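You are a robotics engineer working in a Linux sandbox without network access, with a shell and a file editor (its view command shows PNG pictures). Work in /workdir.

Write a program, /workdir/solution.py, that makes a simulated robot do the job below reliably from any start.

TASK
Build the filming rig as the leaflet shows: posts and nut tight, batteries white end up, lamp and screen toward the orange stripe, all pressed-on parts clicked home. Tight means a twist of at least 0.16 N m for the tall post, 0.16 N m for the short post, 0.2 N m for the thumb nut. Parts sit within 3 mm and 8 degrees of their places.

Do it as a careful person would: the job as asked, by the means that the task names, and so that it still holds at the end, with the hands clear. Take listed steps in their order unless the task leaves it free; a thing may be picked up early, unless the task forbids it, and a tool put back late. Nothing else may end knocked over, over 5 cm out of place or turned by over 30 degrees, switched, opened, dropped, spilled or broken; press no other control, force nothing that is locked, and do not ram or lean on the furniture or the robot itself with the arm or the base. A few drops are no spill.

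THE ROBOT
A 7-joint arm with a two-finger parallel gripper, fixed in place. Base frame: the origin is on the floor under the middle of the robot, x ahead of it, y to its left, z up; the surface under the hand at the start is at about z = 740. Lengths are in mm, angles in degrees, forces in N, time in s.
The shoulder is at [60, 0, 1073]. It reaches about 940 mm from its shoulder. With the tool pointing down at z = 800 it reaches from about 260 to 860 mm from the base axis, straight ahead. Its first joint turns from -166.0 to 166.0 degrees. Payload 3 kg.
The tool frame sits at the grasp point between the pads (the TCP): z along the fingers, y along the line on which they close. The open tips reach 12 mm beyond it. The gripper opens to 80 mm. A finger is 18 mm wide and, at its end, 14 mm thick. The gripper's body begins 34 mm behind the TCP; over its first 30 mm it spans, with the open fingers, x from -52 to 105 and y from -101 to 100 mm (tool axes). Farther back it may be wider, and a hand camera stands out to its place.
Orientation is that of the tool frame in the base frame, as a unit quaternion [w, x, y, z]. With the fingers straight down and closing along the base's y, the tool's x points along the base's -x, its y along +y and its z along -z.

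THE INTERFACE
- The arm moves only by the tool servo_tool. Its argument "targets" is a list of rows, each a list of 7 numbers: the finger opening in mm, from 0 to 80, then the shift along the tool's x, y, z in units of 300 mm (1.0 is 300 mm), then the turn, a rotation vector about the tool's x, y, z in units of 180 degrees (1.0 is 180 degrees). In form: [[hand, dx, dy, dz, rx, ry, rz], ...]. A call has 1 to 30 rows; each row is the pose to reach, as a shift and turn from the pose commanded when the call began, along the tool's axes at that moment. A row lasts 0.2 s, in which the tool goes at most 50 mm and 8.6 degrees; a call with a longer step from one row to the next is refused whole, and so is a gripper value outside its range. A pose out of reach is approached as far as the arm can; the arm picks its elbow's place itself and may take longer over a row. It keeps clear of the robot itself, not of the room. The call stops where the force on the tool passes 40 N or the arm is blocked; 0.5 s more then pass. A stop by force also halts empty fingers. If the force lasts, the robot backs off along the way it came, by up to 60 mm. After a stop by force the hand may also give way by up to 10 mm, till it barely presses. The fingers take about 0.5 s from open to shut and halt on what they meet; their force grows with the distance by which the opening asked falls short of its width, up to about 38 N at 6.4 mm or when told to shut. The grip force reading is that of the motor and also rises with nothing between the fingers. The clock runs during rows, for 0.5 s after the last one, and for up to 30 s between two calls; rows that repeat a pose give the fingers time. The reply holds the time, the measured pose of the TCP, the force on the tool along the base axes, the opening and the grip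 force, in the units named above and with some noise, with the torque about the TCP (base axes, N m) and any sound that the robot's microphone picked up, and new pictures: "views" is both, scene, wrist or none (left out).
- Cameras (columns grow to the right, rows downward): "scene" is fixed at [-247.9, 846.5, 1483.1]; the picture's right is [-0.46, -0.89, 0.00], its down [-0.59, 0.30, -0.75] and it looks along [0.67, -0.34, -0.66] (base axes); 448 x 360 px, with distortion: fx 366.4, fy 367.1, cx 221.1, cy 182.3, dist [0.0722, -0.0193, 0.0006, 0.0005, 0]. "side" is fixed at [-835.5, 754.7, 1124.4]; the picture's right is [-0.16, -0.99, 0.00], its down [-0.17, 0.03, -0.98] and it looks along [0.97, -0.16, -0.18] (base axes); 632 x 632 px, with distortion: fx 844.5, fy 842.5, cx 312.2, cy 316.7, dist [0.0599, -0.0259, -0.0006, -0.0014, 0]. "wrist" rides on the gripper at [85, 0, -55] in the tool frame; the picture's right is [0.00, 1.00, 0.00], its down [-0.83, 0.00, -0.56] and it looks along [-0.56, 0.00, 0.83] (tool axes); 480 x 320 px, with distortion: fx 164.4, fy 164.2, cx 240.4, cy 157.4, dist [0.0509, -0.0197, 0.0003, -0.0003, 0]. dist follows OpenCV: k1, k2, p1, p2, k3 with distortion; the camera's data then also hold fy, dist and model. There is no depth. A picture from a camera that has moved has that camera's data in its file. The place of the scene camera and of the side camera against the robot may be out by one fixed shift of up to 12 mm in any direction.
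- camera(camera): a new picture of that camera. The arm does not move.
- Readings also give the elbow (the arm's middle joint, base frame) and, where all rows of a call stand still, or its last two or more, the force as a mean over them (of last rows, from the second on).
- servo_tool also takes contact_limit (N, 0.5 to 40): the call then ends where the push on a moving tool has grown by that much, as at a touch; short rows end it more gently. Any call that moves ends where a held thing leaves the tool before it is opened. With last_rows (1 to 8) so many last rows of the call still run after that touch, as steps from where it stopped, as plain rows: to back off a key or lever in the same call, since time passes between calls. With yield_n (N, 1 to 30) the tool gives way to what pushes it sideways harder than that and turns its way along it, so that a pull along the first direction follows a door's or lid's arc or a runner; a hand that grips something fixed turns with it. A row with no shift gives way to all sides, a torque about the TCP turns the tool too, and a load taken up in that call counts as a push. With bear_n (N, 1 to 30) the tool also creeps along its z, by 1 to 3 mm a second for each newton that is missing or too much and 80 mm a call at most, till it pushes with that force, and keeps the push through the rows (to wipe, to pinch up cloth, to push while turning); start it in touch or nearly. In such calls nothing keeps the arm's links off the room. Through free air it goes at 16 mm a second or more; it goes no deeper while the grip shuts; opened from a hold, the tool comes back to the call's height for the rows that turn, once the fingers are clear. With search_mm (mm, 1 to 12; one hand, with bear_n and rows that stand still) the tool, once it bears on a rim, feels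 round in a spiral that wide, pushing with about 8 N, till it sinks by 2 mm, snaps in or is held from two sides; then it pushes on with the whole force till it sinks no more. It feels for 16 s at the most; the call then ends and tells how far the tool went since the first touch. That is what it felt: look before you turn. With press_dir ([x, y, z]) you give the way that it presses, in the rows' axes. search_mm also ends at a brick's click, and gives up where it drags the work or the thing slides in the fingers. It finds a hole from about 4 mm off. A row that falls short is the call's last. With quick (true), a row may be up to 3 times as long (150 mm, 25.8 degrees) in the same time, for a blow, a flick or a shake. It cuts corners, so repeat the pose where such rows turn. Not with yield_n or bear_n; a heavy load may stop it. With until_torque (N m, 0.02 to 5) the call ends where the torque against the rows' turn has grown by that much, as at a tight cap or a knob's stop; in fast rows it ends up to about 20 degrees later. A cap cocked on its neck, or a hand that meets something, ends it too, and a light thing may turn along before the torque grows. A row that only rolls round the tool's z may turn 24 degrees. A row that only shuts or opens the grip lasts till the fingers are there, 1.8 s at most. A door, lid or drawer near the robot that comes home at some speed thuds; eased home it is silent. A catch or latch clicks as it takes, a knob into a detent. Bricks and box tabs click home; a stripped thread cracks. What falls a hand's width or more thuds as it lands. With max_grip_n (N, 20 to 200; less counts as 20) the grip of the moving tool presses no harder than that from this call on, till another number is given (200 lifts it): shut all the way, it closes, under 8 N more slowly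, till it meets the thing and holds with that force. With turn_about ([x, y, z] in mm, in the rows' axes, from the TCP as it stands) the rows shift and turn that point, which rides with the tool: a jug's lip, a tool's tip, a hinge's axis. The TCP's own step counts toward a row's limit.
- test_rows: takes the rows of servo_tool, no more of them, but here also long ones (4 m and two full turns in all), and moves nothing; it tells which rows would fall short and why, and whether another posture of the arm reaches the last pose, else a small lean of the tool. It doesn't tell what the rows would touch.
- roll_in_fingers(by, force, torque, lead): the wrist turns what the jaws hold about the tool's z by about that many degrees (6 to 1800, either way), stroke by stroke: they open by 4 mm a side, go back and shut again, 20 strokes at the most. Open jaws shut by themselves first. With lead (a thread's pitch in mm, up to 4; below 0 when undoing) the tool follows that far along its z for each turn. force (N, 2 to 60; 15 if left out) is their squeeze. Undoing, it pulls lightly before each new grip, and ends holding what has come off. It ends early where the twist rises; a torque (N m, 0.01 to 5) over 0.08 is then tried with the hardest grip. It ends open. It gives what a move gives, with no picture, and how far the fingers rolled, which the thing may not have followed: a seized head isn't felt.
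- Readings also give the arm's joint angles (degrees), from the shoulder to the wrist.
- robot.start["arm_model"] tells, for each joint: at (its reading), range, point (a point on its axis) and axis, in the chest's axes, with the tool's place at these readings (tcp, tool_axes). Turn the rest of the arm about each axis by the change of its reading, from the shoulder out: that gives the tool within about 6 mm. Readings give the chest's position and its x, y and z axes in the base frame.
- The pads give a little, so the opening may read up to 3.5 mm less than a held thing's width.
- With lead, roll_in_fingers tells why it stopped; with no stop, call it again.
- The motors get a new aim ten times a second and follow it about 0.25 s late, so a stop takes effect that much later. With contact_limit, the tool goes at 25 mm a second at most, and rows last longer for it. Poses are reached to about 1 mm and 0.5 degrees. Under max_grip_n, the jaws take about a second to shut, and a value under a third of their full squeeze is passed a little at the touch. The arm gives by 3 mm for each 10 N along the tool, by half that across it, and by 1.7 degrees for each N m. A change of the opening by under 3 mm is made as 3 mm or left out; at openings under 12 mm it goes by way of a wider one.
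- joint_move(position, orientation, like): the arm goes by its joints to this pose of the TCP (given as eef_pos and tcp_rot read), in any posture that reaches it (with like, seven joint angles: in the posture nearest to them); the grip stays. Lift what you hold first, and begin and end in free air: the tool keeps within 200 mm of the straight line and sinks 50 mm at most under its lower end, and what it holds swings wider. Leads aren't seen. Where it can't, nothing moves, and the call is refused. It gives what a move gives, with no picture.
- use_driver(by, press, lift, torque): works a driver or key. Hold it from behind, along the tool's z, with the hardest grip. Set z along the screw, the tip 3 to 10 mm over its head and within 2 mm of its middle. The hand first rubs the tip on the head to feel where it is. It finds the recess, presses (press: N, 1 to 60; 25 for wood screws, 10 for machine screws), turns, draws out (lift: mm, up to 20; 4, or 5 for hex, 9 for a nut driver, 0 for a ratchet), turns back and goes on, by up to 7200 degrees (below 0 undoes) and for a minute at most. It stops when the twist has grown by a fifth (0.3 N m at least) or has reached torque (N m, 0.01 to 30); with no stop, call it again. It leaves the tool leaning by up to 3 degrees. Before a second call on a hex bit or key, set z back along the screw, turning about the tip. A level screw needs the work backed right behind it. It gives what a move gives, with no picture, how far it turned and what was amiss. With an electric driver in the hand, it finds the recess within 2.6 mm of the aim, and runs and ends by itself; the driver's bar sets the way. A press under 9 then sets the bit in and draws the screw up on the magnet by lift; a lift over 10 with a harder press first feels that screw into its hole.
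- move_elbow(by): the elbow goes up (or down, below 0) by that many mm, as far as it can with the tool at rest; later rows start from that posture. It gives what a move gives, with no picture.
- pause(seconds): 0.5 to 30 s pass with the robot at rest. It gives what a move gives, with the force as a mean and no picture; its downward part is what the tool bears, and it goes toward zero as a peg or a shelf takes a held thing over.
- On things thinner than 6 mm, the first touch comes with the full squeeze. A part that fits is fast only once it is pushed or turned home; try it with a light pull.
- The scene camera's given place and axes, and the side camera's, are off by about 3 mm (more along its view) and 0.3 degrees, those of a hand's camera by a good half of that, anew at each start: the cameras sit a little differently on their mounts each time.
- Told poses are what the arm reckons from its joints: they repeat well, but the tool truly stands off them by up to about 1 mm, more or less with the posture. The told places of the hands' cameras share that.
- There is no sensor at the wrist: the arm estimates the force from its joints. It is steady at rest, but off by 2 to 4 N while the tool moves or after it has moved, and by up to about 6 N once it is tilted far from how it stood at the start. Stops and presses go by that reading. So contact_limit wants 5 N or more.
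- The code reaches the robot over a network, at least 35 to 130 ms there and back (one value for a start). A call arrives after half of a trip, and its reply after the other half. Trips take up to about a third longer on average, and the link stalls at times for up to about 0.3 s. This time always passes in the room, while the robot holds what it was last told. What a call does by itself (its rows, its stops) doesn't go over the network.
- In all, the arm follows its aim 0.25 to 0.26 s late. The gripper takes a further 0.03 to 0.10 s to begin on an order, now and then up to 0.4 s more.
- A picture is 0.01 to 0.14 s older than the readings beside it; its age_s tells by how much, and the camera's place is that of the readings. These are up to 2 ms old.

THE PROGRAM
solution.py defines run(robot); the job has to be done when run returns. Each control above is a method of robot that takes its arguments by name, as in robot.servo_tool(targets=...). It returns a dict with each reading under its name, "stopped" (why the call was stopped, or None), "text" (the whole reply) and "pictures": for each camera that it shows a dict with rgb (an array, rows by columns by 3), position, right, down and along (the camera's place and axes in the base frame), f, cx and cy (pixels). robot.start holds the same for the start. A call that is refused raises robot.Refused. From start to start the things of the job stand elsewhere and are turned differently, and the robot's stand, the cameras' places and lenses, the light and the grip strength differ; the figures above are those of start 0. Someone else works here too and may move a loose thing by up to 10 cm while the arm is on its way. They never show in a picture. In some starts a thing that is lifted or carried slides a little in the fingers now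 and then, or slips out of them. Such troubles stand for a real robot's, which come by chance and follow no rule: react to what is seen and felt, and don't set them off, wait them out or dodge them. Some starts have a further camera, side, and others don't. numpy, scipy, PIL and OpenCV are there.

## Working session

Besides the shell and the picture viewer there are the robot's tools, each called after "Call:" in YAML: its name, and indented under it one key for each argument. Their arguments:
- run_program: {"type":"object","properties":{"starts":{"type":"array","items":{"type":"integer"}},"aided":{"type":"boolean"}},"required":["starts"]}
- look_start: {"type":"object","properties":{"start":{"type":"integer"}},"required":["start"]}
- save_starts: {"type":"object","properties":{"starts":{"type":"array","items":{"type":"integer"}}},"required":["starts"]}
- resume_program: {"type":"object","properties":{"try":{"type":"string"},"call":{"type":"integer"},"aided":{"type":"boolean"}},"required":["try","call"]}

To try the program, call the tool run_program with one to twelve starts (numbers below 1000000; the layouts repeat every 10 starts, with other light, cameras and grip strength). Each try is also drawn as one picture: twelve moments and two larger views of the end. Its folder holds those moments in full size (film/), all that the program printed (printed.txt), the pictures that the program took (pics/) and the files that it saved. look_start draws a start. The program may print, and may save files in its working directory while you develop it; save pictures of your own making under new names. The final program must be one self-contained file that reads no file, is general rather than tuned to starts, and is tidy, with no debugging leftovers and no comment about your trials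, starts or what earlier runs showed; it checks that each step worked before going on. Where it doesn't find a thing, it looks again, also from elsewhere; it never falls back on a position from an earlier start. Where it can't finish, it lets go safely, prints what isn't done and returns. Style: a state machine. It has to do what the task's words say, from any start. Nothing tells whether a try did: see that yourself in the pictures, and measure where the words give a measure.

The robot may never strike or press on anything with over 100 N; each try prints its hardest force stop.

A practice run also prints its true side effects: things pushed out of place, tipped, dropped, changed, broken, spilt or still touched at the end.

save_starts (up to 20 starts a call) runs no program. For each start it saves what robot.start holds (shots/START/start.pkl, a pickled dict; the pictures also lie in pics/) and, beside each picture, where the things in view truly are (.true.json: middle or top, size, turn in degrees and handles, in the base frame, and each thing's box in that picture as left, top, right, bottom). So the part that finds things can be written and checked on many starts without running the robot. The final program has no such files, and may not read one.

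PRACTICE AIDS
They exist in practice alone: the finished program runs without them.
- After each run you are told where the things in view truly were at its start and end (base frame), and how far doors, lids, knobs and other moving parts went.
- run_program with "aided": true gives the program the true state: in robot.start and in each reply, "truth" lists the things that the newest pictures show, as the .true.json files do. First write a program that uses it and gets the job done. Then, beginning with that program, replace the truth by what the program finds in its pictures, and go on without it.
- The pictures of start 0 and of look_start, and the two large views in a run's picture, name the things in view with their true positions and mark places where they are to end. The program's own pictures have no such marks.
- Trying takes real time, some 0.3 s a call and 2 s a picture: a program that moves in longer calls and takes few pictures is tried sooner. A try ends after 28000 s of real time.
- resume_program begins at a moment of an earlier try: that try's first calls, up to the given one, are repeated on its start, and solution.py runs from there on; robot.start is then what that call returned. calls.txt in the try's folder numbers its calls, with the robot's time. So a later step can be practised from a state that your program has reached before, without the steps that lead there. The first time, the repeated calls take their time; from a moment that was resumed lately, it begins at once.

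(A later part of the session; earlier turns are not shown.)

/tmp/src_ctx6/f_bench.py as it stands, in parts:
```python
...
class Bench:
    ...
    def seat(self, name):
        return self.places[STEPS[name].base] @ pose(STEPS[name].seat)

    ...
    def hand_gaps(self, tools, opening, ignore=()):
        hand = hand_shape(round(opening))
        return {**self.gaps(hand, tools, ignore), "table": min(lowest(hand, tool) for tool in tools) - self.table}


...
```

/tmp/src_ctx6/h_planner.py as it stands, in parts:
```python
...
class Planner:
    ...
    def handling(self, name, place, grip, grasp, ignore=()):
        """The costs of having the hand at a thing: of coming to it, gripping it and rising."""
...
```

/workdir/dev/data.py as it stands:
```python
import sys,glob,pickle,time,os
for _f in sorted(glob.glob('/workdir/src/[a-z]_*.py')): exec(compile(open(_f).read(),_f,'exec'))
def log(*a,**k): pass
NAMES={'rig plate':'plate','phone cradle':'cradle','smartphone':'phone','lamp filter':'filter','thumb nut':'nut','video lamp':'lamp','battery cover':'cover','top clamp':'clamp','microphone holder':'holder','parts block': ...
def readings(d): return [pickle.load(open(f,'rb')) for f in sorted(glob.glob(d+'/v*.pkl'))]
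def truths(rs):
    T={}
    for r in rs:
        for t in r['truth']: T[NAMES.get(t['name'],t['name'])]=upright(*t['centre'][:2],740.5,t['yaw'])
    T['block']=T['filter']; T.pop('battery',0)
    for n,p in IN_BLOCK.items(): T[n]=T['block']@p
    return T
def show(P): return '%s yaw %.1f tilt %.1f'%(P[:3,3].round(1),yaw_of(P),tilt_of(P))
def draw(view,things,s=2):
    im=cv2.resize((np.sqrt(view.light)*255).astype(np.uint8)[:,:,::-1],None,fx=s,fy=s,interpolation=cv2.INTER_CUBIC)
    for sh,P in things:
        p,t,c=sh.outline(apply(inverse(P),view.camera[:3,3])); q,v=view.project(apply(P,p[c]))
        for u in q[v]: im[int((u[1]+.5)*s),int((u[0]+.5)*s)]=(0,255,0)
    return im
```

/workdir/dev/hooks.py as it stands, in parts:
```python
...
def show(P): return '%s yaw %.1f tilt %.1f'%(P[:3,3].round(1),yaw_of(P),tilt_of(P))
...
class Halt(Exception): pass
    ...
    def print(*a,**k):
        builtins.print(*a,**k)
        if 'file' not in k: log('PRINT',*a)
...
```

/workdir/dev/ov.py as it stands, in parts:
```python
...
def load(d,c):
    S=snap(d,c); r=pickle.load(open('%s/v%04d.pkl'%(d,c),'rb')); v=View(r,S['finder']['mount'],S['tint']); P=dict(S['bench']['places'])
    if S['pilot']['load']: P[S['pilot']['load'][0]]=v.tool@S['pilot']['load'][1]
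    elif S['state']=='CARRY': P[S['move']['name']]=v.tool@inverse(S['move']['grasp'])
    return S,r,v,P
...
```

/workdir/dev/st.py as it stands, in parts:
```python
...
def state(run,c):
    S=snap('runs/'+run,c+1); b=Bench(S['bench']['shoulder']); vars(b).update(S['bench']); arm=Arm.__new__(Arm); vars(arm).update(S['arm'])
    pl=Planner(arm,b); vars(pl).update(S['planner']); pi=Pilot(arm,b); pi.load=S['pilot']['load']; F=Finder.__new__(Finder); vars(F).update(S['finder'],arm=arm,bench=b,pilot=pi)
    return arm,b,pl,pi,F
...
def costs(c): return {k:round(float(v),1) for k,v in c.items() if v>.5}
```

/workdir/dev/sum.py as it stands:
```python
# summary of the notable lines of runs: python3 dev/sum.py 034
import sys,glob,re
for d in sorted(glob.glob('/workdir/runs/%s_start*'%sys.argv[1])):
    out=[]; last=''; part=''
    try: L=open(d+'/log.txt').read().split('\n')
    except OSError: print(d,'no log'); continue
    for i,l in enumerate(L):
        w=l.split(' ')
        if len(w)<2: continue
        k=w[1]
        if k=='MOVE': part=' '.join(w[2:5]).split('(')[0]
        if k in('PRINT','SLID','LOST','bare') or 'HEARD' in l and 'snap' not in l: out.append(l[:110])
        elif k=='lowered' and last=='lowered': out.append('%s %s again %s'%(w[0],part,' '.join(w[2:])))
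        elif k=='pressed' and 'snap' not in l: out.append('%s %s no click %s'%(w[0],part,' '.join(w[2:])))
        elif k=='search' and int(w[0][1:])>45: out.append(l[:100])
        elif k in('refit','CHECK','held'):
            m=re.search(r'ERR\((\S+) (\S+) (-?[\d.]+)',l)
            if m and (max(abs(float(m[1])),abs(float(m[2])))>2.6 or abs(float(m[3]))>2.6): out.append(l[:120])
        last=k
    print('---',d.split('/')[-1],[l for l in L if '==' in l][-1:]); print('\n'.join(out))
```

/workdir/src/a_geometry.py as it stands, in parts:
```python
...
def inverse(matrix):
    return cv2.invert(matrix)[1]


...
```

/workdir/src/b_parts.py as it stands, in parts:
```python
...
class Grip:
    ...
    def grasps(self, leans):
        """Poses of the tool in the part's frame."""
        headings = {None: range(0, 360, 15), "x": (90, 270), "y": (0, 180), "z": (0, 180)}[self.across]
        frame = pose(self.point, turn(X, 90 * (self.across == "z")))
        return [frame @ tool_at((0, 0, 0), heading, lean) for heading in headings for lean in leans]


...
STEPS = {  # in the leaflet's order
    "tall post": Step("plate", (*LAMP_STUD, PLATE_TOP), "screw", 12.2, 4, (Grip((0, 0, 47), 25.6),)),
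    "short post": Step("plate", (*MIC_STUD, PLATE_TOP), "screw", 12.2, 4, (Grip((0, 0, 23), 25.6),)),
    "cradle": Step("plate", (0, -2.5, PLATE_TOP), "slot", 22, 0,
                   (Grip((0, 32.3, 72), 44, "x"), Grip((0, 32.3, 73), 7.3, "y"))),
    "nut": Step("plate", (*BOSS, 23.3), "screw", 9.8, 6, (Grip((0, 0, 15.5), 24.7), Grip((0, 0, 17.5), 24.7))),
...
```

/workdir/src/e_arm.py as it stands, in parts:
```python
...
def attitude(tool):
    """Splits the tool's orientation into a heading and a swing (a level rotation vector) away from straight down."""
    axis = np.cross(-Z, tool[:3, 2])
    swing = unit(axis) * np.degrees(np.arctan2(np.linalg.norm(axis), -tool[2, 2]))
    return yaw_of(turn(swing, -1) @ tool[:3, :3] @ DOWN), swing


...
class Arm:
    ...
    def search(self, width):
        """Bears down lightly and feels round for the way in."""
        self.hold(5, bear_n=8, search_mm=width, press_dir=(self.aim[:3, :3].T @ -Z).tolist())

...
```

```bash
cd /workdir; export OMP_NUM_THREADS=1 OPENBLAS_NUM_THREADS=1; python3 dev/sum.py 040 | cut -c1-140; cat dev/st.py; ls runs/040_start77
```

```text
--- 040_start70 ['#562 == FINISH block real 767s sim 1404']
#562 PRINT The rig is built.
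--- 040_start71 ['#473 == FINISH cover real 732s sim 1338']
#336 MOUNT holder  again [-1.6 -0.  -0.3] [1. 3. 3.]
#348 bare windscreen 0.63 ERR(77.9 -56.7 0.2)
#348 refit windscreen s0.05 n146 c0.17 d(-3.6 -3.1 -0.0|0.0 -0.0 -0.0) ERR(74.3 -59.8 0.2)
#352 refit windscreen s0.01 n268 c0.11 d(-0.1 1.4 0.0|-0.0 -0.0 0.0) ERR(77.8 -55.3 0.2)
#358 search windscreen 0.44:0.44 0.02 0.01 0.01 0.00 0.00 0.01 0.01 0.02 0.00 0.02 0.00 ERR(1.1 -0.9
#414 refit filter s0.33 n127 c0.76 d(-0.1 0.5 -0.0|-3.5 1.1 0.0) ERR(-6.6 1.8 0.4 y0.1 t5/4)
#418 PRINT filter, grip: the fingers met something on their way to the filter
#430 refit filter s0.42 n126 c0.80 d(-0.1 -0.3 0.0|-1.2 0.4 0.1) ERR(-5.9 1.9 0.3 y-0.0 t6/5)
#436 PRINT filter, grip: the fingers met something on their way to the filter
#448 refit filter s0.37 n132 c0.75 d(0.6 -0.3 0.0|0.3 -0.1 0.0) ERR(-6.0 0.9 0.3 y0.3 t6/5)
#473 PRINT cover, plan: no way to go on was found
#473 PRINT cover, plan: no way to go on was found
#473 PRINT cover, plan: no way to go on was found
#473 PRINT cover, plan: no way to go on was found
#473 PRINT cover, plan: no way to go on was found
#473 PRINT cover, plan: no way to go on was found
#473 PRINT cover, plan: no way to go on was found
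#473 PRINT Not done: cover, phone, microphone, windscreen, clamp
--- 040_start72 ['#606 == FINISH block real 851s sim 1600']
#64 MOUNT tall post again [-0.3  0.9  0.9] [-2. -2.  2.]
#291 refit cover s0.64 n182 c0.63 d(0.4 1.1 0.0|-0.0 0.0 -0.1) ERR(0.3 3.3 0.8 y-1.0)
#297 held cover s0.61 n121 c0.39 d(1.7 -0.2 -0.6|0.1 -0.6 -0.1) s0 0.77 c0 0.31 w59.5 ERR(0.2 3.2 1.1 y-0.5) ERR(-0.2 1.
#606 PRINT The rig is built.
--- 040_start73 ['#577 == FINISH block real 778s sim 1448']
#101 MOUNT short post again [-0.1 -0.7  0.6] [-0.  0.  4.]
#562 refit block s0.23 n747 c0.69 d(-7.4 -3.9 -0.0|-0.0 0.0 2.4) ERR(-31.2 42.4 0.4 y2.5)
#564 refit block s0.61 n268 c0.79 d(1.7 -1.3 0.0|0.0 -0.0 -2.7) ERR(-29.5 41.1 0.4 y-0.2)
#577 refit block s0.49 n757 c0.85 d(-4.7 -5.5 -0.0|-0.0 0.0 -0.1) ERR(-9.3 12.6 0.4 y-0.1)
#577 PRINT The rig is built.
--- 040_start74 ['#645 == FINISH block real 826s sim 1552']
#48 bare cradle 0.36 ERR(-0.6 -0.9 -0.4 y0.3)
#300 CHECK nut s0.81 n91 c0.58 d(0.1 1.4 -3.4|-0.0 0.0 -0.0) ERR(-0.5 1.8 -3.1)
#317 bare plate 0.94 ERR(-1.7 0.2 0.9 y0.3)
#323 bare plate 0.54 ERR(-1.5 0.1 0.9 y0.3)
#569 PRINT clamp, grip: the fingers did not get the clamp
#645 refit block s0.29 n733 c0.87 d(3.9 -1.7 -0.0|-0.0 -0.0 0.3) ERR(8.5 6.7 -0.2 y-0.4)
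#645 PRINT The rig is built.
--- 040_start75 ['#576 == FINISH block real 782s sim 1414']
#570 refit block s0.14 n814 c0.86 d(2.2 2.0 -0.0|0.0 -0.0 -0.3) ERR(19.9 -2.4 0.1 y-0.2)
#576 search block 0.68:0.46 0.68 0.12 0.13 0.06 0.16 0.14 0.15 0.05 0.13 0.20 0.30 ERR(0.1 -0.3 0.1 
#576 PRINT The rig is built.
--- 040_start76 ['#660 == FINISH block real 839s sim 1562']
#193 PRINT nut, carry: the arm was stopped on its way: stopped in row 5: the held thing left the tool; the com
#215 bare lamp 0.31 ERR(-0.6 0.1 0.6 y0.4)
#345 CHECK nut s0.68 n92 c0.63 d(-0.2 1.4 -3.3|-0.0 0.0 -0.0) ERR(-0.2 1.6 -2.9)
#516 refit cover s0.43 n186 c0.97 d(2.1 2.7 -0.0|-0.0 0.0 -0.4) ERR(1.4 3.9 -0.1 y-0.4)
#525 held cover s0.32 n128 c0.31 d(2.3 -0.0 0.8|0.0 -0.4 -0.0) s0 0.22 c0 0.31 w59.5 ERR(2.5 3.5 -0.8 y-0.2) ERR(1.0 1.9
#533 MOUNT cover  again [-0.  -3.5  0.4] [-1.  1.  3.]
#660 PRINT The rig is built.
/workdir/runs/040_start77 no log
--- 040_start78 ['#600 == FINISH block real 834s sim 1511']
#330 bare holder 1.00 ERR(-48.5 56.1 1.0)
#330 refit holder s0.05 n134 c0.00 d(8.2 3.8 0.0|-0.0 0.0 -0.0) ERR(-40.3 59.9 1.0)
#334 refit holder s0.02 n242 c0.00 d(-0.4 0.0 -0.0|0.0 -0.0 0.0) ERR(-48.9 56.2 1.0)
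#340 search holder 0.52:0.52 0.06 0.00 0.01 ERR(-0.4 0.5 1.0)
#434 bare clamp 0.58 ERR(-0.9 0.6 0.5 y0.4)
#600 PRINT The rig is built.
# loads a snapshot for offline planning: exec(open('dev/st.py').read()); arm,b,pl,pi,F=state(run,call)
__n=__name__; __name__='x'; exec(open('/workdir/dev/ov.py').read()); exec(open('/workdir/dev/hooks.py').read()); __name__=__n
def log(*a): print(*a)
def state(run,c):
    S=snap('runs/'+run,c+1); b=Bench(S['bench']['shoulder']); vars(b).update(S['bench']); arm=Arm.__new__(Arm); vars(arm).update(S['arm'])
    pl=Planner(arm,b); vars(pl).update(S['planner']); pi=Pilot(arm,b); pi.load=S['pilot']['load']; F=Finder.__new__(Finder); vars(F).update(S['finder'],arm=arm,bench=b,pilot=pi)
    return arm,b,pl,pi,F
def view(run,c,F=None):
    S,r,v,P=load('runs/'+run,c); DEV['truth']=r.get('truth',[]); return v
def costs(c): return {k:round(float(v),1) for k,v in c.items() if v>.5}
film
film.png
pics
printed.txt
s0000_SURVEY.pkl
solution.py
```

View /workdir/runs/040_start71/film.png

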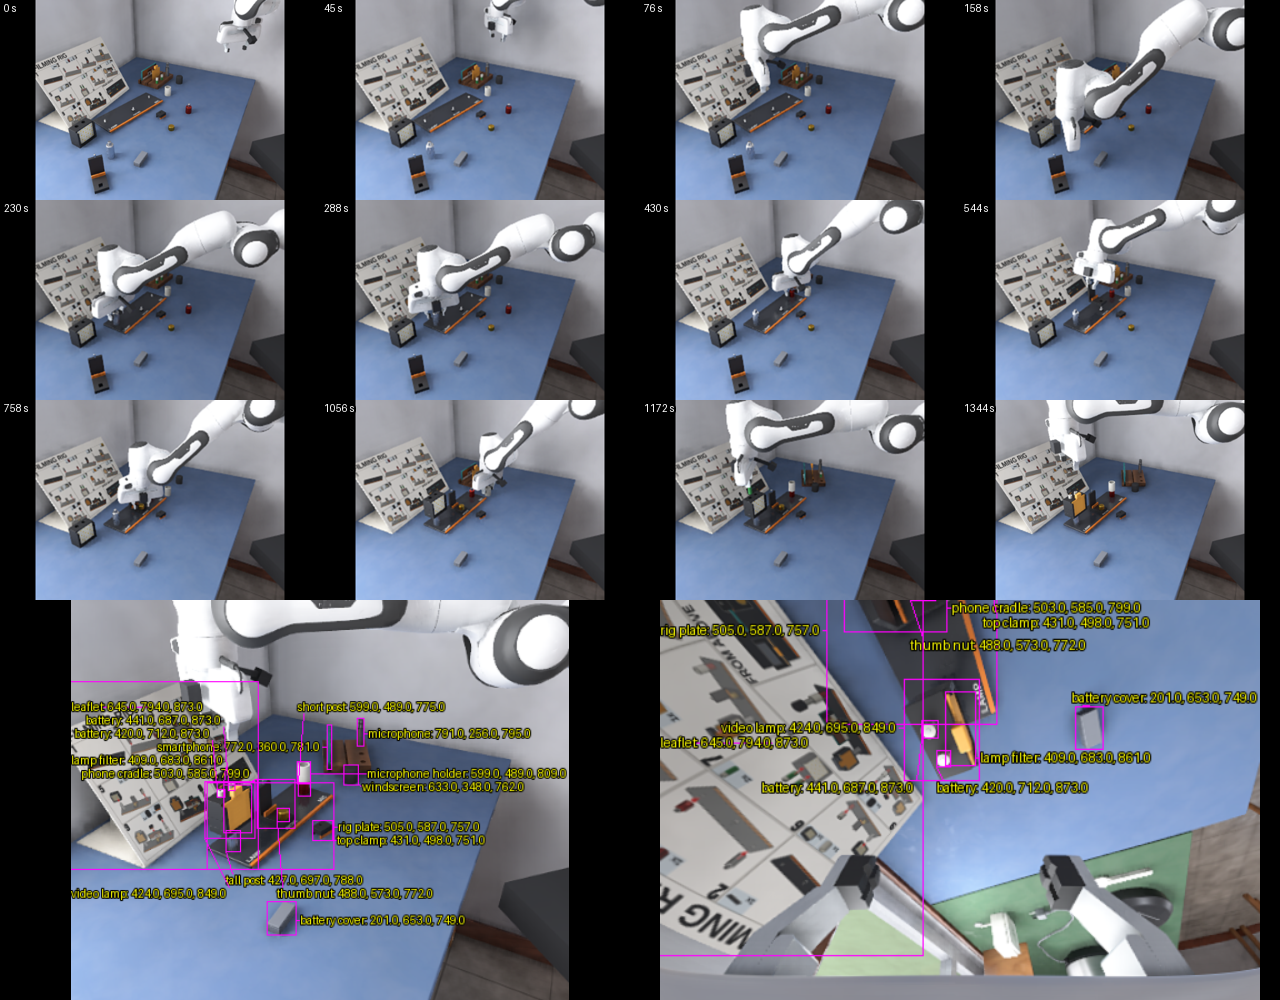

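```bash
cd /workdir; export OMP_NUM_THREADS=1 OPENBLAS_NUM_THREADS=1; grep -n "MOVE\|slid" runs/040_start71/log.txt | cut -c1-170; sed -n '/^#41[0-9]/,/^#47[0-3]/p' runs/040_start71/log.txt | cut -c1-160 | head -30; cat > /tmp/t.py <<'EOF'
exec(open('dev/st.py').read())
arm,b,pl,pi,F=state('040_start71',473)
print(show(b.places['cover']),show(b.places['lamp']),show(b.places['filter']),show(inverse(b.places['lamp'])@b.places['filter']))
n='cover'
for g in STEPS[n].grips:
  for gr in g.grasps((0,8,-8,15,-15)):
    print(g.point,g.across,round(attitude(gr)[0]),attitude(gr)[1].round(),costs(pl.handling(n,b.places[n],g,gr)),costs(pl.handling(n,b.seat(n),g,gr)), {k:round(float(v),1) for k,v in b.hand_gaps([b.seat(n)@gr],g.opening,[n]).items() if v<4})
EOF
python3 /tmp/t.py
```

```text
16:#43 MOVE DRAG plate (-135, 10.5, 28) lean 30 {'itself': 4, 'lean': 5, 'way': 5, 'spin': 8}
19:#51 slid None [-1. 12. -1.] 7.0
22:#58 MOVE MOUNT tall post (0, 0, 47) lean 8 {'lean': 3}
35:#110 MOVE MOUNT short post (0, 0, 23) lean 0 {}
48:#156 MOVE MOUNT cradle (0, 32.3, 73) lean 22 {'lean': 7}
57:#175 MOVE MOUNT nut (0, 0, 17.5) lean 0 {}
70:#270 MOVE DRAG lamp (38.3, -32.5, 55) lean 54 {'tall post': 4, 'itself': 5, 'lean': 9, 'way': 17}
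73:#280 slid None [0. 4. 0.] 7.4
76:#287 MOVE MOUNT lamp (0, 4.3, 56) lean 0 {'reach': 2}
87:#317 MOVE MOUNT holder (0, 0, 32) lean 0 {}
99:#346 MOVE PARK windscreen (0, 0, 29) lean 0 {}
105:#358 MOVE DRAG block (0, 0, 49) lean 8 {'way': 15, 'spin': 20}
108:#367 slid None [-0.  5.  1.] 12.9
111:#374 MOVE MOUNT left battery (0, 0, 49) lean 0 {'lamp': 4, 'reach': 4}
121:#393 MOVE MOUNT right battery (0, 0, 49) lean 0 {'lamp': 4}
131:#412 MOVE MOUNT filter (0, 0, 84) lean 0 {'itself': 4, 'lamp': 3}
139:#428 MOVE MOUNT filter (0, 0, 84) lean 0 {'itself': 4, 'lamp': 3}
147:#446 MOVE MOUNT filter (0, 0, 84) lean 22 {'itself': 8, 'lean': 7, 'lamp': 4}
#412 refit plate s0.59 n1362 c0.64 d(0.9 0.2 0.0|0.0 0.0 0.3) ERR(1.1 -1.2 1.5 y0.2)
#412 CHECK right battery s0.98 n67 c0.30 d(0.5 0.3 0.9|-0.0 -0.0 -0.0) ERR(1.2 0.0 0.6)
#412 == PLAN filter real 678s sim 1228
#412 MOVE MOUNT filter (0, 0, 84) lean 0 {'itself': 4, 'lamp': 3}
#414 refit block s0.44 n722 c0.72 d(-0.2 0.0 -0.0|-0.0 -0.0 -0.2) ERR(0.7 -0.3 0.4 y0.1)
#414 refit filter s0.33 n127 c0.76 d(-0.1 0.5 -0.0|-3.5 1.1 0.0) ERR(-6.6 1.8 0.4 y0.1 t5/4)
#418 PRINT filter, grip: the fingers met something on their way to the filter
#418 == RECOVER filter real 685s sim 1240
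#424 refit plate s0.63 n1873 c0.66 d(-0.0 -0.4 0.0|-0.0 0.0 0.0) ERR(1.1 -1.6 1.5 y0.3)
#428 refit block s0.50 n1384 c0.73 d(0.1 0.1 0.0|-0.0 -0.0 0.1) ERR(0.8 -0.2 0.4 y0.2)
#428 == PLAN filter real 693s sim 1259
#428 MOVE MOUNT filter (0, 0, 84) lean 0 {'itself': 4, 'lamp': 3}
#430 refit block s0.44 n728 c0.76 d(0.2 0.3 0.0|-0.0 0.0 -0.3) ERR(1.1 0.1 0.4 y-0.1)
#430 refit filter s0.42 n126 c0.80 d(-0.1 -0.3 0.0|-1.2 0.4 0.1) ERR(-5.9 1.9 0.3 y-0.0 t6/5)
#436 PRINT filter, grip: the fingers met something on their way to the filter
#436 == RECOVER filter real 697s sim 1270
#442 refit plate s0.62 n1895 c0.66 d(0.1 0.1 0.0|-0.0 0.0 0.0) ERR(1.2 -1.5 1.5 y0.3)
#446 refit block s0.54 n1401 c0.75 d(-0.4 -0.3 0.0|-0.0 -0.0 0.3) ERR(0.7 -0.2 0.4 y0.2)
#446 == PLAN filter real 708s sim 1290
#446 MOVE MOUNT filter (0, 0, 84) lean 22 {'itself': 8, 'lean': 7, 'lamp': 4}
#448 refit block s0.46 n753 c0.63 d(-0.1 -0.1 -0.0|-0.0 -0.0 -0.1) ERR(0.5 -0.3 0.4 y0.1)
#448 refit filter s0.37 n132 c0.75 d(0.6 -0.3 0.0|0.3 -0.1 0.0) ERR(-6.0 0.9 0.3 y0.3 t6/5)
#454 gripped 25.2 [-0.2 -0.1 -0.5] [0. 1. 2.]
#457 held filter s0.86 n114 c0.88 d(-0.8 -0.2 0.4|-0.0 0.4 0.2) s0 0.86 c0 0.88 w25.2 ERR(0.2 -0.8 0.7 y0.8 t2/0) ERR(0.7 -0.6 0.7 y0.6 t2/0)
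#457 refit plate s0.61 n924 c0.62 d(0.2 -0.1 0.0|0.0 0.0 -0.2) ERR(1.4 -1.6 1.5 y0.1)
#457 refit lamp s0.72 n369 c0.58 d(0.1 0.0 0.0|-0.0 0.0 -0.3) ERR(2.0 -0.6 -0.2 y-0.1)
#467 lowered [-1.  -0.8  5.2] [-3. -4.  2.]
#473 refit plate s0.55 n1473 c0.70 d(-0.5 0.1 0.0|0.0 0.0 -0.1) ERR(0.8 -1.5 1.5 y0.1)
[943.  194.7 740.5] yaw -140.3 tilt 0.0 [425.4 694.4 811.2] yaw -51.1 tilt 0.0 [410.4 683.3 817.2] yaw -51.1 tilt 0.0 [ -0.8 -18.7   6. ] yaw 0.0 tilt 0.0
(0, 0, 15) x 90 [ 0. -0.  0.] {'reach': inf} {'lamp': 3.1, 'reach': 3.1} {'lamp': 3.1}
(0, 0, 15) x 90 [ 8. -0.  0.] {'reach': inf} {'lamp': 4.2, 'lean': 1.3} {'lamp': 2.0}
(0, 0, 15) x 90 [-8.  0.  0.] {'reach': inf} {'reach': inf} {'lamp': 2.0}
(0, 0, 15) x 90 [15. -0.  0.] {'reach': inf} {'lamp': inf, 'lean': 2.5} {'lamp': 1.2}
(0, 0, 15) x 90 [-15.   0.   0.] {'reach': inf} {'reach': inf} {'lamp': 1.2}
(0, 0, 15) x -90 [ 0. -0.  0.] {'reach': inf} {'lamp': 3.1, 'reach': 3.1, 'roll': 1.3} {'lamp': 3.1}
(0, 0, 15) x -90 [-8.  0.  0.] {'reach': inf} {'reach': inf} {'lamp': 2.0}
(0, 0, 15) x -90 [ 8. -0.  0.] {'reach': inf} {'lamp': 4.2, 'lean': 1.3, 'roll': 1.3} {'lamp': 2.0}
(0, 0, 15) x -90 [-15.   0.   0.] {'reach': inf} {'reach': inf} {'lamp': 1.2}
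(0, 0, 15) x -90 [15. -0.  0.] {'reach': inf} {'lamp': inf, 'lean': 2.5, 'roll': 1.3} {'lamp': 1.2}
(0, 0, 17.5) x 90 [ 0. -0.  0.] {'reach': inf} {'lamp': 0.6, 'reach': 3.1} {}
(0, 0, 17.5) x 90 [ 8. -0.  0.] {'reach': inf} {'lamp': 1.7, 'lean': 1.3} {}
(0, 0, 17.5) x 90 [-8.  0.  0.] {'reach': inf} {'reach': inf} {}
(0, 0, 17.5) x 90 [15. -0.  0.] {'reach': inf} {'lamp': 2.5, 'lean': 2.5} {'lamp': 3.7}
(0, 0, 17.5) x 90 [-15.   0.   0.] {'reach': inf} {'reach': inf} {'lamp': 3.7}
(0, 0, 17.5) x -90 [ 0. -0.  0.] {'reach': inf} {'lamp': 0.6, 'reach': 3.1, 'roll': 1.3} {}
(0, 0, 17.5) x -90 [-8.  0.  0.] {'reach': inf} {'reach': inf} {}
(0, 0, 17.5) x -90 [ 8. -0.  0.] {'reach': inf} {'lamp': 1.7, 'lean': 1.3, 'roll': 1.3} {}
(0, 0, 17.5) x -90 [-15.   0.   0.] {'reach': inf} {'reach': inf} {'lamp': 3.7}
(0, 0, 17.5) x -90 [15. -0.  0.] {'reach': inf} {'lamp': 2.5, 'lean': 2.5, 'roll': 1.3} {'lamp': 3.7}
(0, 0, 17.5) y 0 [ 0. -0.  0.] {'reach': inf} {'reach': inf} {'filter': -6.5}
(0, 0, 17.5) y 0 [ 0. -8.  0.] {'reach': inf} {'reach': inf} {'filter': -6.5}
(0, 0, 17.5) y 0 [ 0.  8. -0.] {'reach': inf} {'reach': inf} {'filter': -6.5}
(0, 0, 17.5) y 0 [  0. -15.   0.] {'reach': inf} {'reach': inf} {'lamp': 3.7, 'filter': -6.2}
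(0, 0, 17.5) y 0 [ 0. 15. -0.] {'reach': inf} {'reach': inf} {'lamp': 3.7, 'filter': -6.4}
(0, 0, 17.5) y 180 [ 0. -0.  0.] {'reach': inf} {'lamp': 0.6, 'filter': inf, 'reach': 3.1, 'roll': 0.6} {'filter': -6.5}
(0, 0, 17.5) y 180 [ 0.  8. -0.] {'reach': inf} {'lamp': 1.7, 'filter': inf, 'reach': 0.9, 'lean': 1.3, 'roll': 0.6} {'filter': -6.5}
(0, 0, 17.5) y 180 [-0. -8.  0.] {'reach': inf} {'reach': inf} {'filter': -6.5}
(0, 0, 17.5) y 180 [ 0. 15. -0.] {'reach': inf} {'lamp': 2.5, 'filter': inf, 'lean': 2.5, 'roll': 0.6} {'lamp': 3.7, 'filter': -6.4}
(0, 0, 17.5) y 180 [ -0. -15.   0.] {'reach': inf} {'reach': inf} {'lamp': 3.7, 'filter': -6.2}
```

```bash
cd /workdir; ls runs/040_start77/pics; python3 - <<'EOF'
import pickle,glob
S=pickle.load(open('runs/040_start77/s0000_SURVEY.pkl','rb'))
print(S['finder'],S['bench']['shoulder'],S['pos']); print(S['bench']['walls'].round(2))
import cv2,numpy as np
cv2.imwrite('pics/a.png',cv2.resize(S['bench']['bare'][::-1,::-1]*255,None,fx=1.2,fy=1.2))
EOF
```

```text
000_scene.json
000_scene.png
000_side.json
000_side.png
000_wrist.json
000_wrist.png
{'mount': array([[1., 0., 0., 0.],
       [0., 1., 0., 0.],
       [0., 0., 1., 0.],
       [0., 0., 0., 1.]]), 'tint': (15.994131088256836, 0.47304102778434753), 'bearing': -19.154610868376192} [6.000e+01 1.240e-01 1.073e+03] [374.4, -184.1, 1068.7]
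[[-4.3000e-01 -9.0000e-01  2.6050e+01]
 [ 2.1000e-01  9.8000e-01 -1.2470e+01]
 [-0.0000e+00 -1.0000e+00 -3.4800e+02]
 [ 7.1000e-01  7.1000e-01 -4.4123e+02]
 [ 1.0000e+00  0.0000e+00 -8.5800e+02]
 [ 9.5000e-01 -3.2000e-01 -9.1263e+02]
 [ 8.9000e-01  4.5000e-01 -6.3594e+02]
 [ 8.7000e-01  5.0000e-01 -5.9983e+02]]
```

View /workdir/runs/040_start77/film.png

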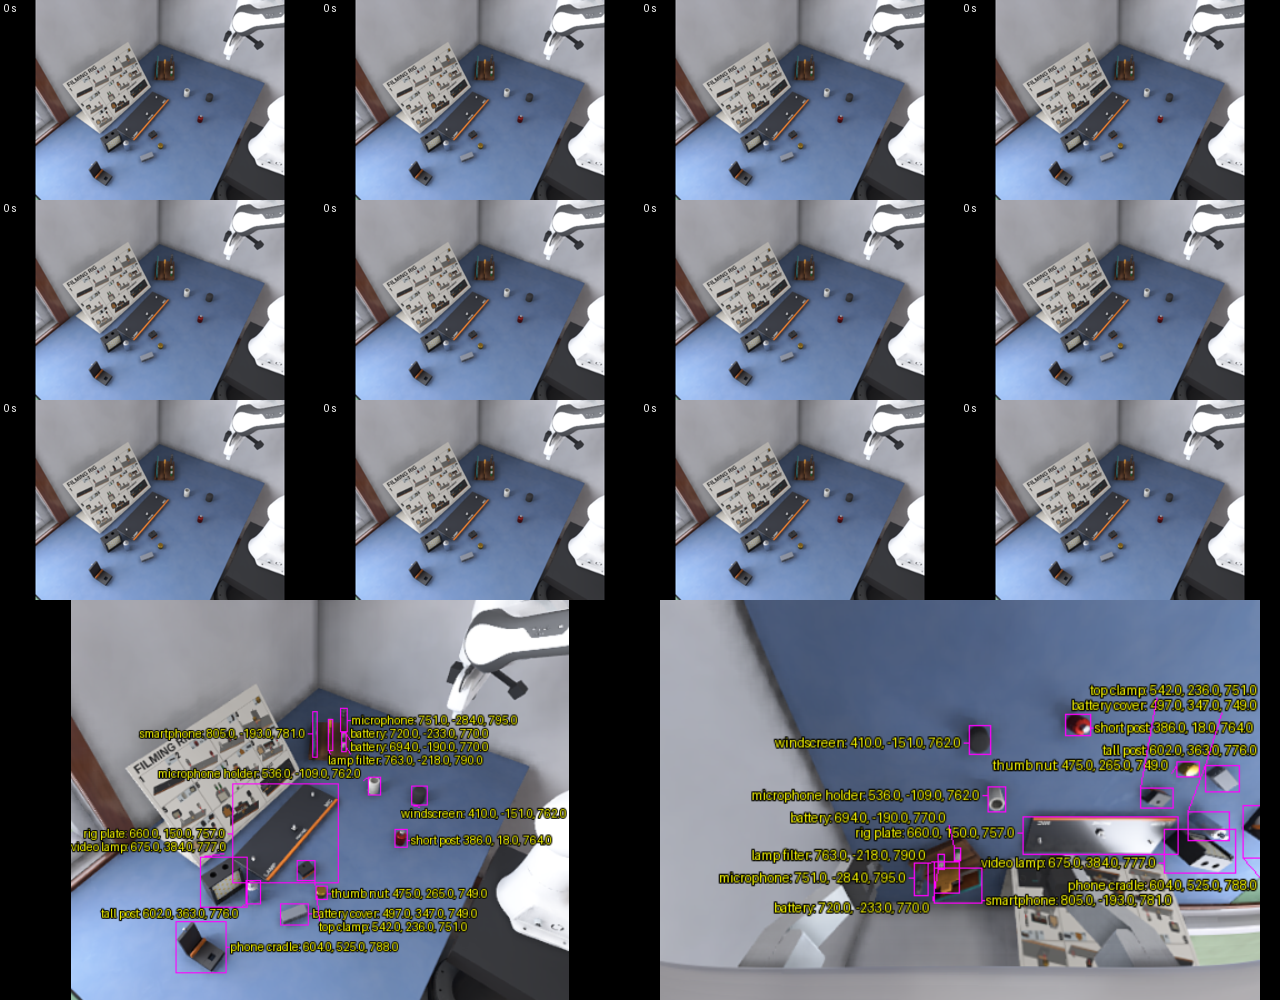

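```bash
cd /workdir; export OMP_NUM_THREADS=1 OPENBLAS_NUM_THREADS=1; head -16 runs/040_start71/log.txt | cut -c1-170; cat dev/near.py dev/ov.py; python3 - <<'EOF'
import cv2,numpy as np
a=cv2.imread('runs/040_start77/pics/000_scene.png'); b=cv2.imread('runs/040_start77/pics/000_wrist.png')
h,s,v=cv2.split(cv2.cvtColor(a.astype(np.float32)/255,cv2.COLOR_BGR2HSV))
print(np.histogram(h,36,(0,360),weights=s*(s>.25))[0].round())
print(h[280,200],s[280,200],v[280,200])
h,s,v=cv2.split(cv2.cvtColor(b.astype(np.float32)/255,cv2.COLOR_BGR2HSV)); print(h[40,240],s[40,240])
cv2.imwrite('pics/a.png',np.hstack([a,np.pad(b,((0,a.shape[0]-b.shape[0]),(0,0),(0,0)))]))
EOF
```

```text
#21 search plate 0.58:0.58 0.28 0.23 0.20 0.27 0.10 0.17 0.30 0.26 0.15 0.08 0.19 ERR(1.9 -3.0 1.0 y-0.0)
#21 search leaflet 0.47:0.47 0.05 0.03 0.19 0.10 0.29 0.04 0.05 0.22 0.04 0.26 0.30 
#43 mount [-0.06 -0.    0.83] table 739.53
#43 search block 0.40:0.12 0.40 0.02 0.04 0.03 0.02 0.05 0.04 0.03 0.02 0.04 0.02 
#43 search lamp 0.45:0.45 0.04 0.31 0.12 0.01 0.02 0.02 0.03 0.02 0.06 0.07 0.06 ERR(1.8 -0.5 0.1 y-0.2)
#43 search cradle 0.53:0.53 0.02 0.02 0.07 0.04 0.13 0.01 0.00 0.06 0.00 0.02 0.02 ERR(0.8 -0.0 -0.8 y-0.3)
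#43 search nut 0.30:0.30 ERR(1.9 -0.8 -0.4)
#43 search short post 0.47:0.47 0.00 0.01 0.00 0.00 ERR(0.6 -1.7 -0.6)
#43 search holder 0.42:0.42 0.07 0.04 0.02 0.02 0.02 0.04 0.01 0.02 0.02 0.03 0.01 ERR(1.3 -1.6 0.1)
#43 search cover 0.35:0.25 0.26 0.24 0.23 0.27 0.28 0.32 0.16 0.30 0.31 0.25 0.24 ERR(751.6 -452.6 -0.6 y85.8)
#43 search windscreen 0.46:0.46 0.11 0.13 0.05 0.00 0.00 0.04 0.02 0.02 0.02 0.04 0.00 ERR(1.1 -1.6 -0.7)
#43 search clamp 0.68:0.68 0.42 0.23 0.25 0.00 0.05 0.08 0.08 0.03 0.13 0.08 0.04 ERR(0.7 -0.9 -0.4 y0.4)
#43 search tall post 0.62:0.11 0.10 0.06 0.10 0.06 0.00 0.01 0.12 0.00 0.62 0.06 0.00 ERR(0.9 -0.6 -0.1)
#43 mount [0.48 1.08 1.1 ] table 740.47
#43 == PLAN tall post real 176s sim 84
#43 MOVE DRAG plate (-135, 10.5, 28) lean 30 {'itself': 4, 'lean': 5, 'way': 5, 'spin': 8}
# crops of the saved views round a base-frame point: python3 dev/near.py run x y z lo hi
__name__='x'; exec(open('/workdir/dev/ov.py').read())
d='runs/'+sys.argv[1]; p=np.array(list(map(float,sys.argv[2:5]))); lo,hi=int(sys.argv[5]),int(sys.argv[6]); ims=[]
for f in sorted(glob.glob(d+'/v*.pkl')):
    c=int(os.path.basename(f)[1:5])
    if not lo<=c<=hi: continue
    r=pickle.load(open(f,'rb')); v=View(r,np.eye(4),(220,.4)); u,ok=v.project(p[None])
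    if not ok[0]: continue
    im=cv2.copyMakeBorder(np.array(r['pictures']['wrist']['rgb'])[:,:,::-1],50,50,50,50,0); x,y=u[0].astype(int)
    im=cv2.resize(im[y:y+100,x:x+100],None,fx=3,fy=3,interpolation=cv2.INTER_CUBIC); cv2.putText(im,'%d d%.0f'%(c,np.linalg.norm(p-v.camera[:3,3])),(2,14),0,.5,(0,255,255),1); ims.append(im)
ims=sorted(ims,key=lambda i:0)[-12:]
while len(ims)%4: ims.append(ims[0]*0)
cv2.imwrite('pics/a.png',np.vstack([np.hstack(ims[i:i+4]) for i in range(0,len(ims),4)]))
# overlay of the model (from the snapshot before the picture) on saved views: python3 dev/ov.py run call[:name] ...
exec(open('/workdir/dev/data.py').read())
def snap(d,c):
    fs=[f for f in sorted(glob.glob(d+'/s*.pkl'),key=os.path.getmtime) if int(os.path.basename(f)[1:5])<c]; return pickle.load(open(fs[-1],'rb'))
def load(d,c):
    S=snap(d,c); r=pickle.load(open('%s/v%04d.pkl'%(d,c),'rb')); v=View(r,S['finder']['mount'],S['tint']); P=dict(S['bench']['places'])
    if S['pilot']['load']: P[S['pilot']['load'][0]]=v.tool@S['pilot']['load'][1]
    elif S['state']=='CARRY': P[S['move']['name']]=v.tool@inverse(S['move']['grasp'])
    return S,r,v,P
if __name__=='__main__':
    ims=[]
    for a in sys.argv[1:]:
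        if '_start' in a: d='runs/'+a; continue
        c,n=(a.split(':')+[None])[:2]; S,r,v,P=load(d,int(c)); s=4 if n else 1.5
        raw=draw(v,[],s); im=draw(v,[(SHAPES[k],p) for k,p in P.items()],s) if n else raw
        if n:
            u=v.project(apply(P[n],SHAPES[n].middle)[None])[0][0]; x,y=int(np.clip(u[0]-55,0,370)*s),int(np.clip(u[1]-55,0,210)*s)
            im=np.vstack([raw[y:y+440,x:x+440],im[y:y+440,x:x+440]])
        ims.append(im)
    if not n:
        while len(ims)%2: ims.append(ims[0]*0)
        cv2.imwrite('pics/a.png',np.vstack([np.hstack(ims[i:i+2]) for i in range(0,len(ims),2)]))
    else: cv2.imwrite('pics/a.png',np.hstack(ims))
[5.680e+02 2.461e+03 1.060e+03 6.900e+01 1.000e+01 3.000e+00 1.000e+00
 1.000e+00 3.000e+00 3.000e+00 0.000e+00 0.000e+00 0.000e+00 0.000e+00
 0.000e+00 2.000e+00 6.000e+00 7.000e+00 4.000e+00 2.000e+00 2.000e+00
 2.000e+00 6.460e+02 2.470e+02 2.000e+00 6.000e+00 3.000e+00 1.000e+00
 2.000e+00 0.000e+00 1.000e+00 2.000e+00 4.000e+00 1.100e+01 3.200e+01
 7.600e+01]
348.75003 0.09999997 0.627451
219.62265 0.42399988
```

View /workdir/pics/a.png

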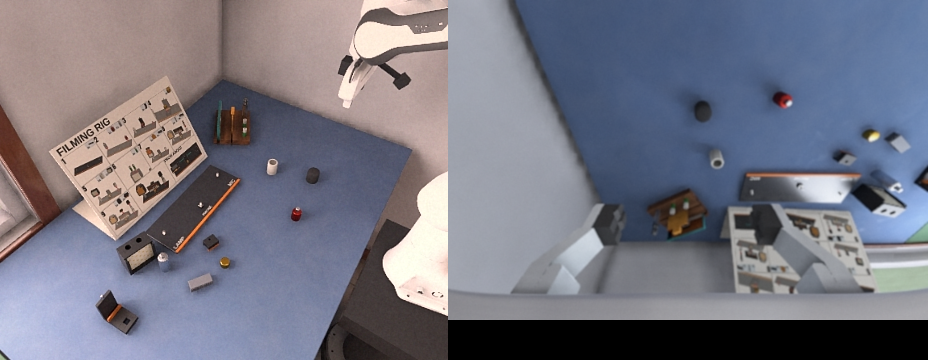

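Call:
save_starts:
  starts: [1000,1001,1002,1003,1004,1005,1006,1007,1008,1009,1010,1011,1012,1013,1014,1015,1016,1017,1018,1019]

```text
shots/1000: start.pkl, pics/000_scene.true.json, pics/000_wrist.true.json, pics/000_side.true.json
shots/1001: start.pkl, pics/000_scene.true.json, pics/000_wrist.true.json, pics/000_side.true.json
shots/1002: start.pkl, pics/000_scene.true.json, pics/000_wrist.true.json, pics/000_side.true.json
shots/1003: start.pkl, pics/000_scene.true.json, pics/000_wrist.true.json, pics/000_side.true.json
shots/1004: start.pkl, pics/000_scene.true.json, pics/000_wrist.true.json, pics/000_side.true.json
shots/1005: start.pkl, pics/000_scene.true.json, pics/000_wrist.true.json, pics/000_side.true.json
shots/1006: start.pkl, pics/000_scene.true.json, pics/000_wrist.true.json, pics/000_side.true.json
shots/1007: start.pkl, pics/000_scene.true.json, pics/000_wrist.true.json, pics/000_side.true.json
shots/1008: start.pkl, pics/000_scene.true.json, pics/000_wrist.true.json, pics/000_side.true.json
shots/1009: start.pkl, pics/000_scene.true.json, pics/000_wrist.true.json, pics/000_side.true.json
shots/1010: start.pkl, pics/000_scene.true.json, pics/000_wrist.true.json, pics/000_side.true.json
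shots/1011: start.pkl, pics/000_scene.true.json, pics/000_wrist.true.json, pics/000_side.true.json
shots/1012: start.pkl, pics/000_scene.true.json, pics/000_wrist.true.json, pics/000_side.true.json
shots/1013: start.pkl, pics/000_scene.true.json, pics/000_wrist.true.json, pics/000_side.true.json
shots/1014: start.pkl, pics/000_scene.true.json, pics/000_wrist.true.json, pics/000_side.true.json
shots/1015: start.pkl, pics/000_scene.true.json, pics/000_wrist.true.json, pics/000_side.true.json
shots/1016: start.pkl, pics/000_scene.true.json, pics/000_wrist.true.json, pics/000_side.true.json
shots/1017: start.pkl, pics/000_scene.true.json, pics/000_wrist.true.json, pics/000_side.true.json
shots/1018: start.pkl, pics/000_scene.true.json, pics/000_wrist.true.json, pics/000_side.true.json
shots/1019: start.pkl, pics/000_scene.true.json, pics/000_wrist.true.json, pics/000_side.true.json
```

```bash
cd /workdir; export OMP_NUM_THREADS=1 OPENBLAS_NUM_THREADS=1; python3 dev/near.py 040_start71 943 195 749 0 43; ls shots | wc -l; ls runs/*/pics/000_scene.png | wc -l
```

```text
40
62
```

View /workdir/pics/a.png

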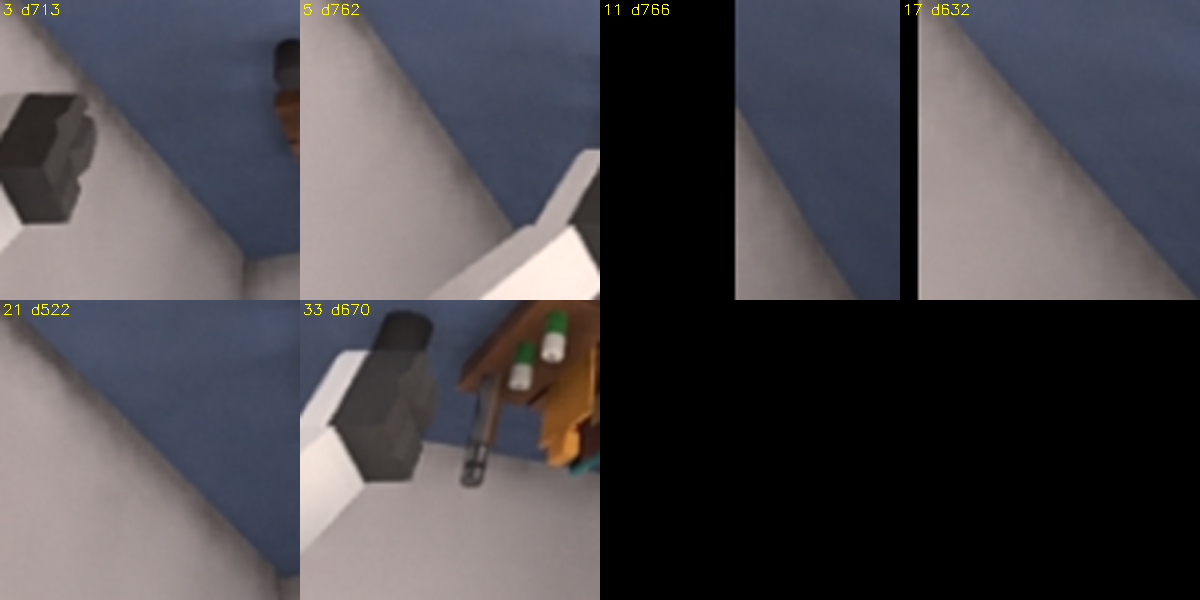

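```bash
cd /workdir; export OMP_NUM_THREADS=1 OPENBLAS_NUM_THREADS=1; cat > dev/cast.py <<'EOF'
import glob,cv2,numpy as np,re
seen={}
for f in glob.glob('runs/*/pics/000_scene.png')+glob.glob('shots/*/pics/000_scene.png'):
    s=int(re.search(r'(?:start|shots/)(\d+)',f)[1]); seen[s]=f
R=[]
for s,f in sorted(seen.items()):
    row=[s]
    for cam in ('scene','wrist'):
        a=cv2.imread(f.replace('scene',cam))
        if a is None: row+=[np.nan]*7; continue
        a=cv2.GaussianBlur(a[:,:,::-1].astype(np.float32)/255,(0,0),1); h,sa,v=cv2.split(cv2.cvtColor(a,cv2.COLOR_RGB2HSV))
        t=(abs(h-225)<30)&(sa>.15)&(v>.15); g=(sa<.22)&(v>.4)&(v<.93)&~t
        w=np.median(a[g]/a[g][:,1:2],axis=0); row+=[np.median(h[t]),np.median(sa[t]),np.median(v[t]),w[0],w[2]]
        h2,s2,_=cv2.split(cv2.cvtColor(np.float32(a/w),cv2.COLOR_RGB2HSV)); row+=[np.median(h2[t]),np.median(s2[t])]
    R.append(row)
R=np.array(R); np.set_printoptions(precision=2,suppress=True,linewidth=200); print(len(R),'cols: s | scene h s v r/g b/g h2 s2 | wrist ...')
print(np.nanpercentile(R,[0,5,50,95,100],axis=0))
for c in (2,9):
    o=np.argsort(R[:,c]); print(R[o[:4]]); print(R[o[-2:]])
EOF
python3 dev/cast.py
```

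```text
88 cols: s | scene h s v r/g b/g h2 s2 | wrist ...
[[   0.    214.97    0.22    0.53    0.92    0.97  215.06    0.33  215.29    0.28    0.4     0.94    0.98  215.39    0.34]
 [   4.35  216.25    0.33    0.56    0.96    1.    215.49    0.34  216.29    0.34    0.49    0.96    1.    215.73    0.35]
 [  51.5   218.2     0.37    0.64    1.      1.03  215.92    0.35  218.47    0.38    0.59    1.      1.03  216.88    0.35]
 [1014.65  220.78    0.41    0.73    1.04    1.07  216.91    0.36  221.05    0.42    0.73    1.04    1.07  217.46    0.36]
 [1019.    229.76    0.44    0.82    1.15    1.15  218.95    0.38  223.72    0.43    0.79    1.09    1.08  218.68    0.37]]
[[ 77.   229.76   0.22   0.6    1.15   0.97 216.35   0.35 219.1    0.4    0.51   0.98   1.06 216.97   0.35]
 [ 29.   222.56   0.29   0.67   1.08   1.   215.77   0.34 222.36   0.34   0.49   1.05   1.02 217.57   0.36]
 [ 75.   221.56   0.31   0.59   1.06   1.   217.03   0.35 221.51   0.38   0.58   1.02   1.06 216.87   0.35]
 [ 45.   220.94   0.32   0.58   1.06   1.01 215.88   0.34 216.93   0.41   0.54   0.96   1.05 216.65   0.36]]
[[  78.    215.11    0.43    0.64    0.93    1.07  215.52    0.35  217.7     0.41    0.59    0.96    1.06  216.8     0.35]
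 [1015.    214.97    0.44    0.64    0.92    1.04  217.02    0.37  218.56    0.38    0.61    1.      1.03  216.89    0.36]]
[[ 71.   218.58   0.36   0.66   1.01   1.04 215.45   0.34 223.72   0.28   0.53   1.09   0.98 217.47   0.36]
 [  3.   218.33   0.35   0.59   1.01   1.02 216.23   0.35 219.53   0.31   0.51   1.06   0.98 216.42   0.36]
 [  5.   217.72   0.38   0.65   0.99   1.04 215.87   0.34 221.08   0.31   0.64   1.06   1.   215.83   0.35]
 [ 52.   220.24   0.38   0.66   1.01   1.05 216.32   0.35 219.75   0.33   0.73   1.04   1.   216.95   0.36]]
[[1012.    219.03    0.34    0.63    1.03    1.01  216.13    0.35  216.92    0.43    0.6     0.94    1.06  216.73    0.36]
 [   0.    216.55    0.36    0.71    0.99    1.02  216.03    0.35  216.26    0.43    0.63    0.94    1.04  218.68    0.37]]
```

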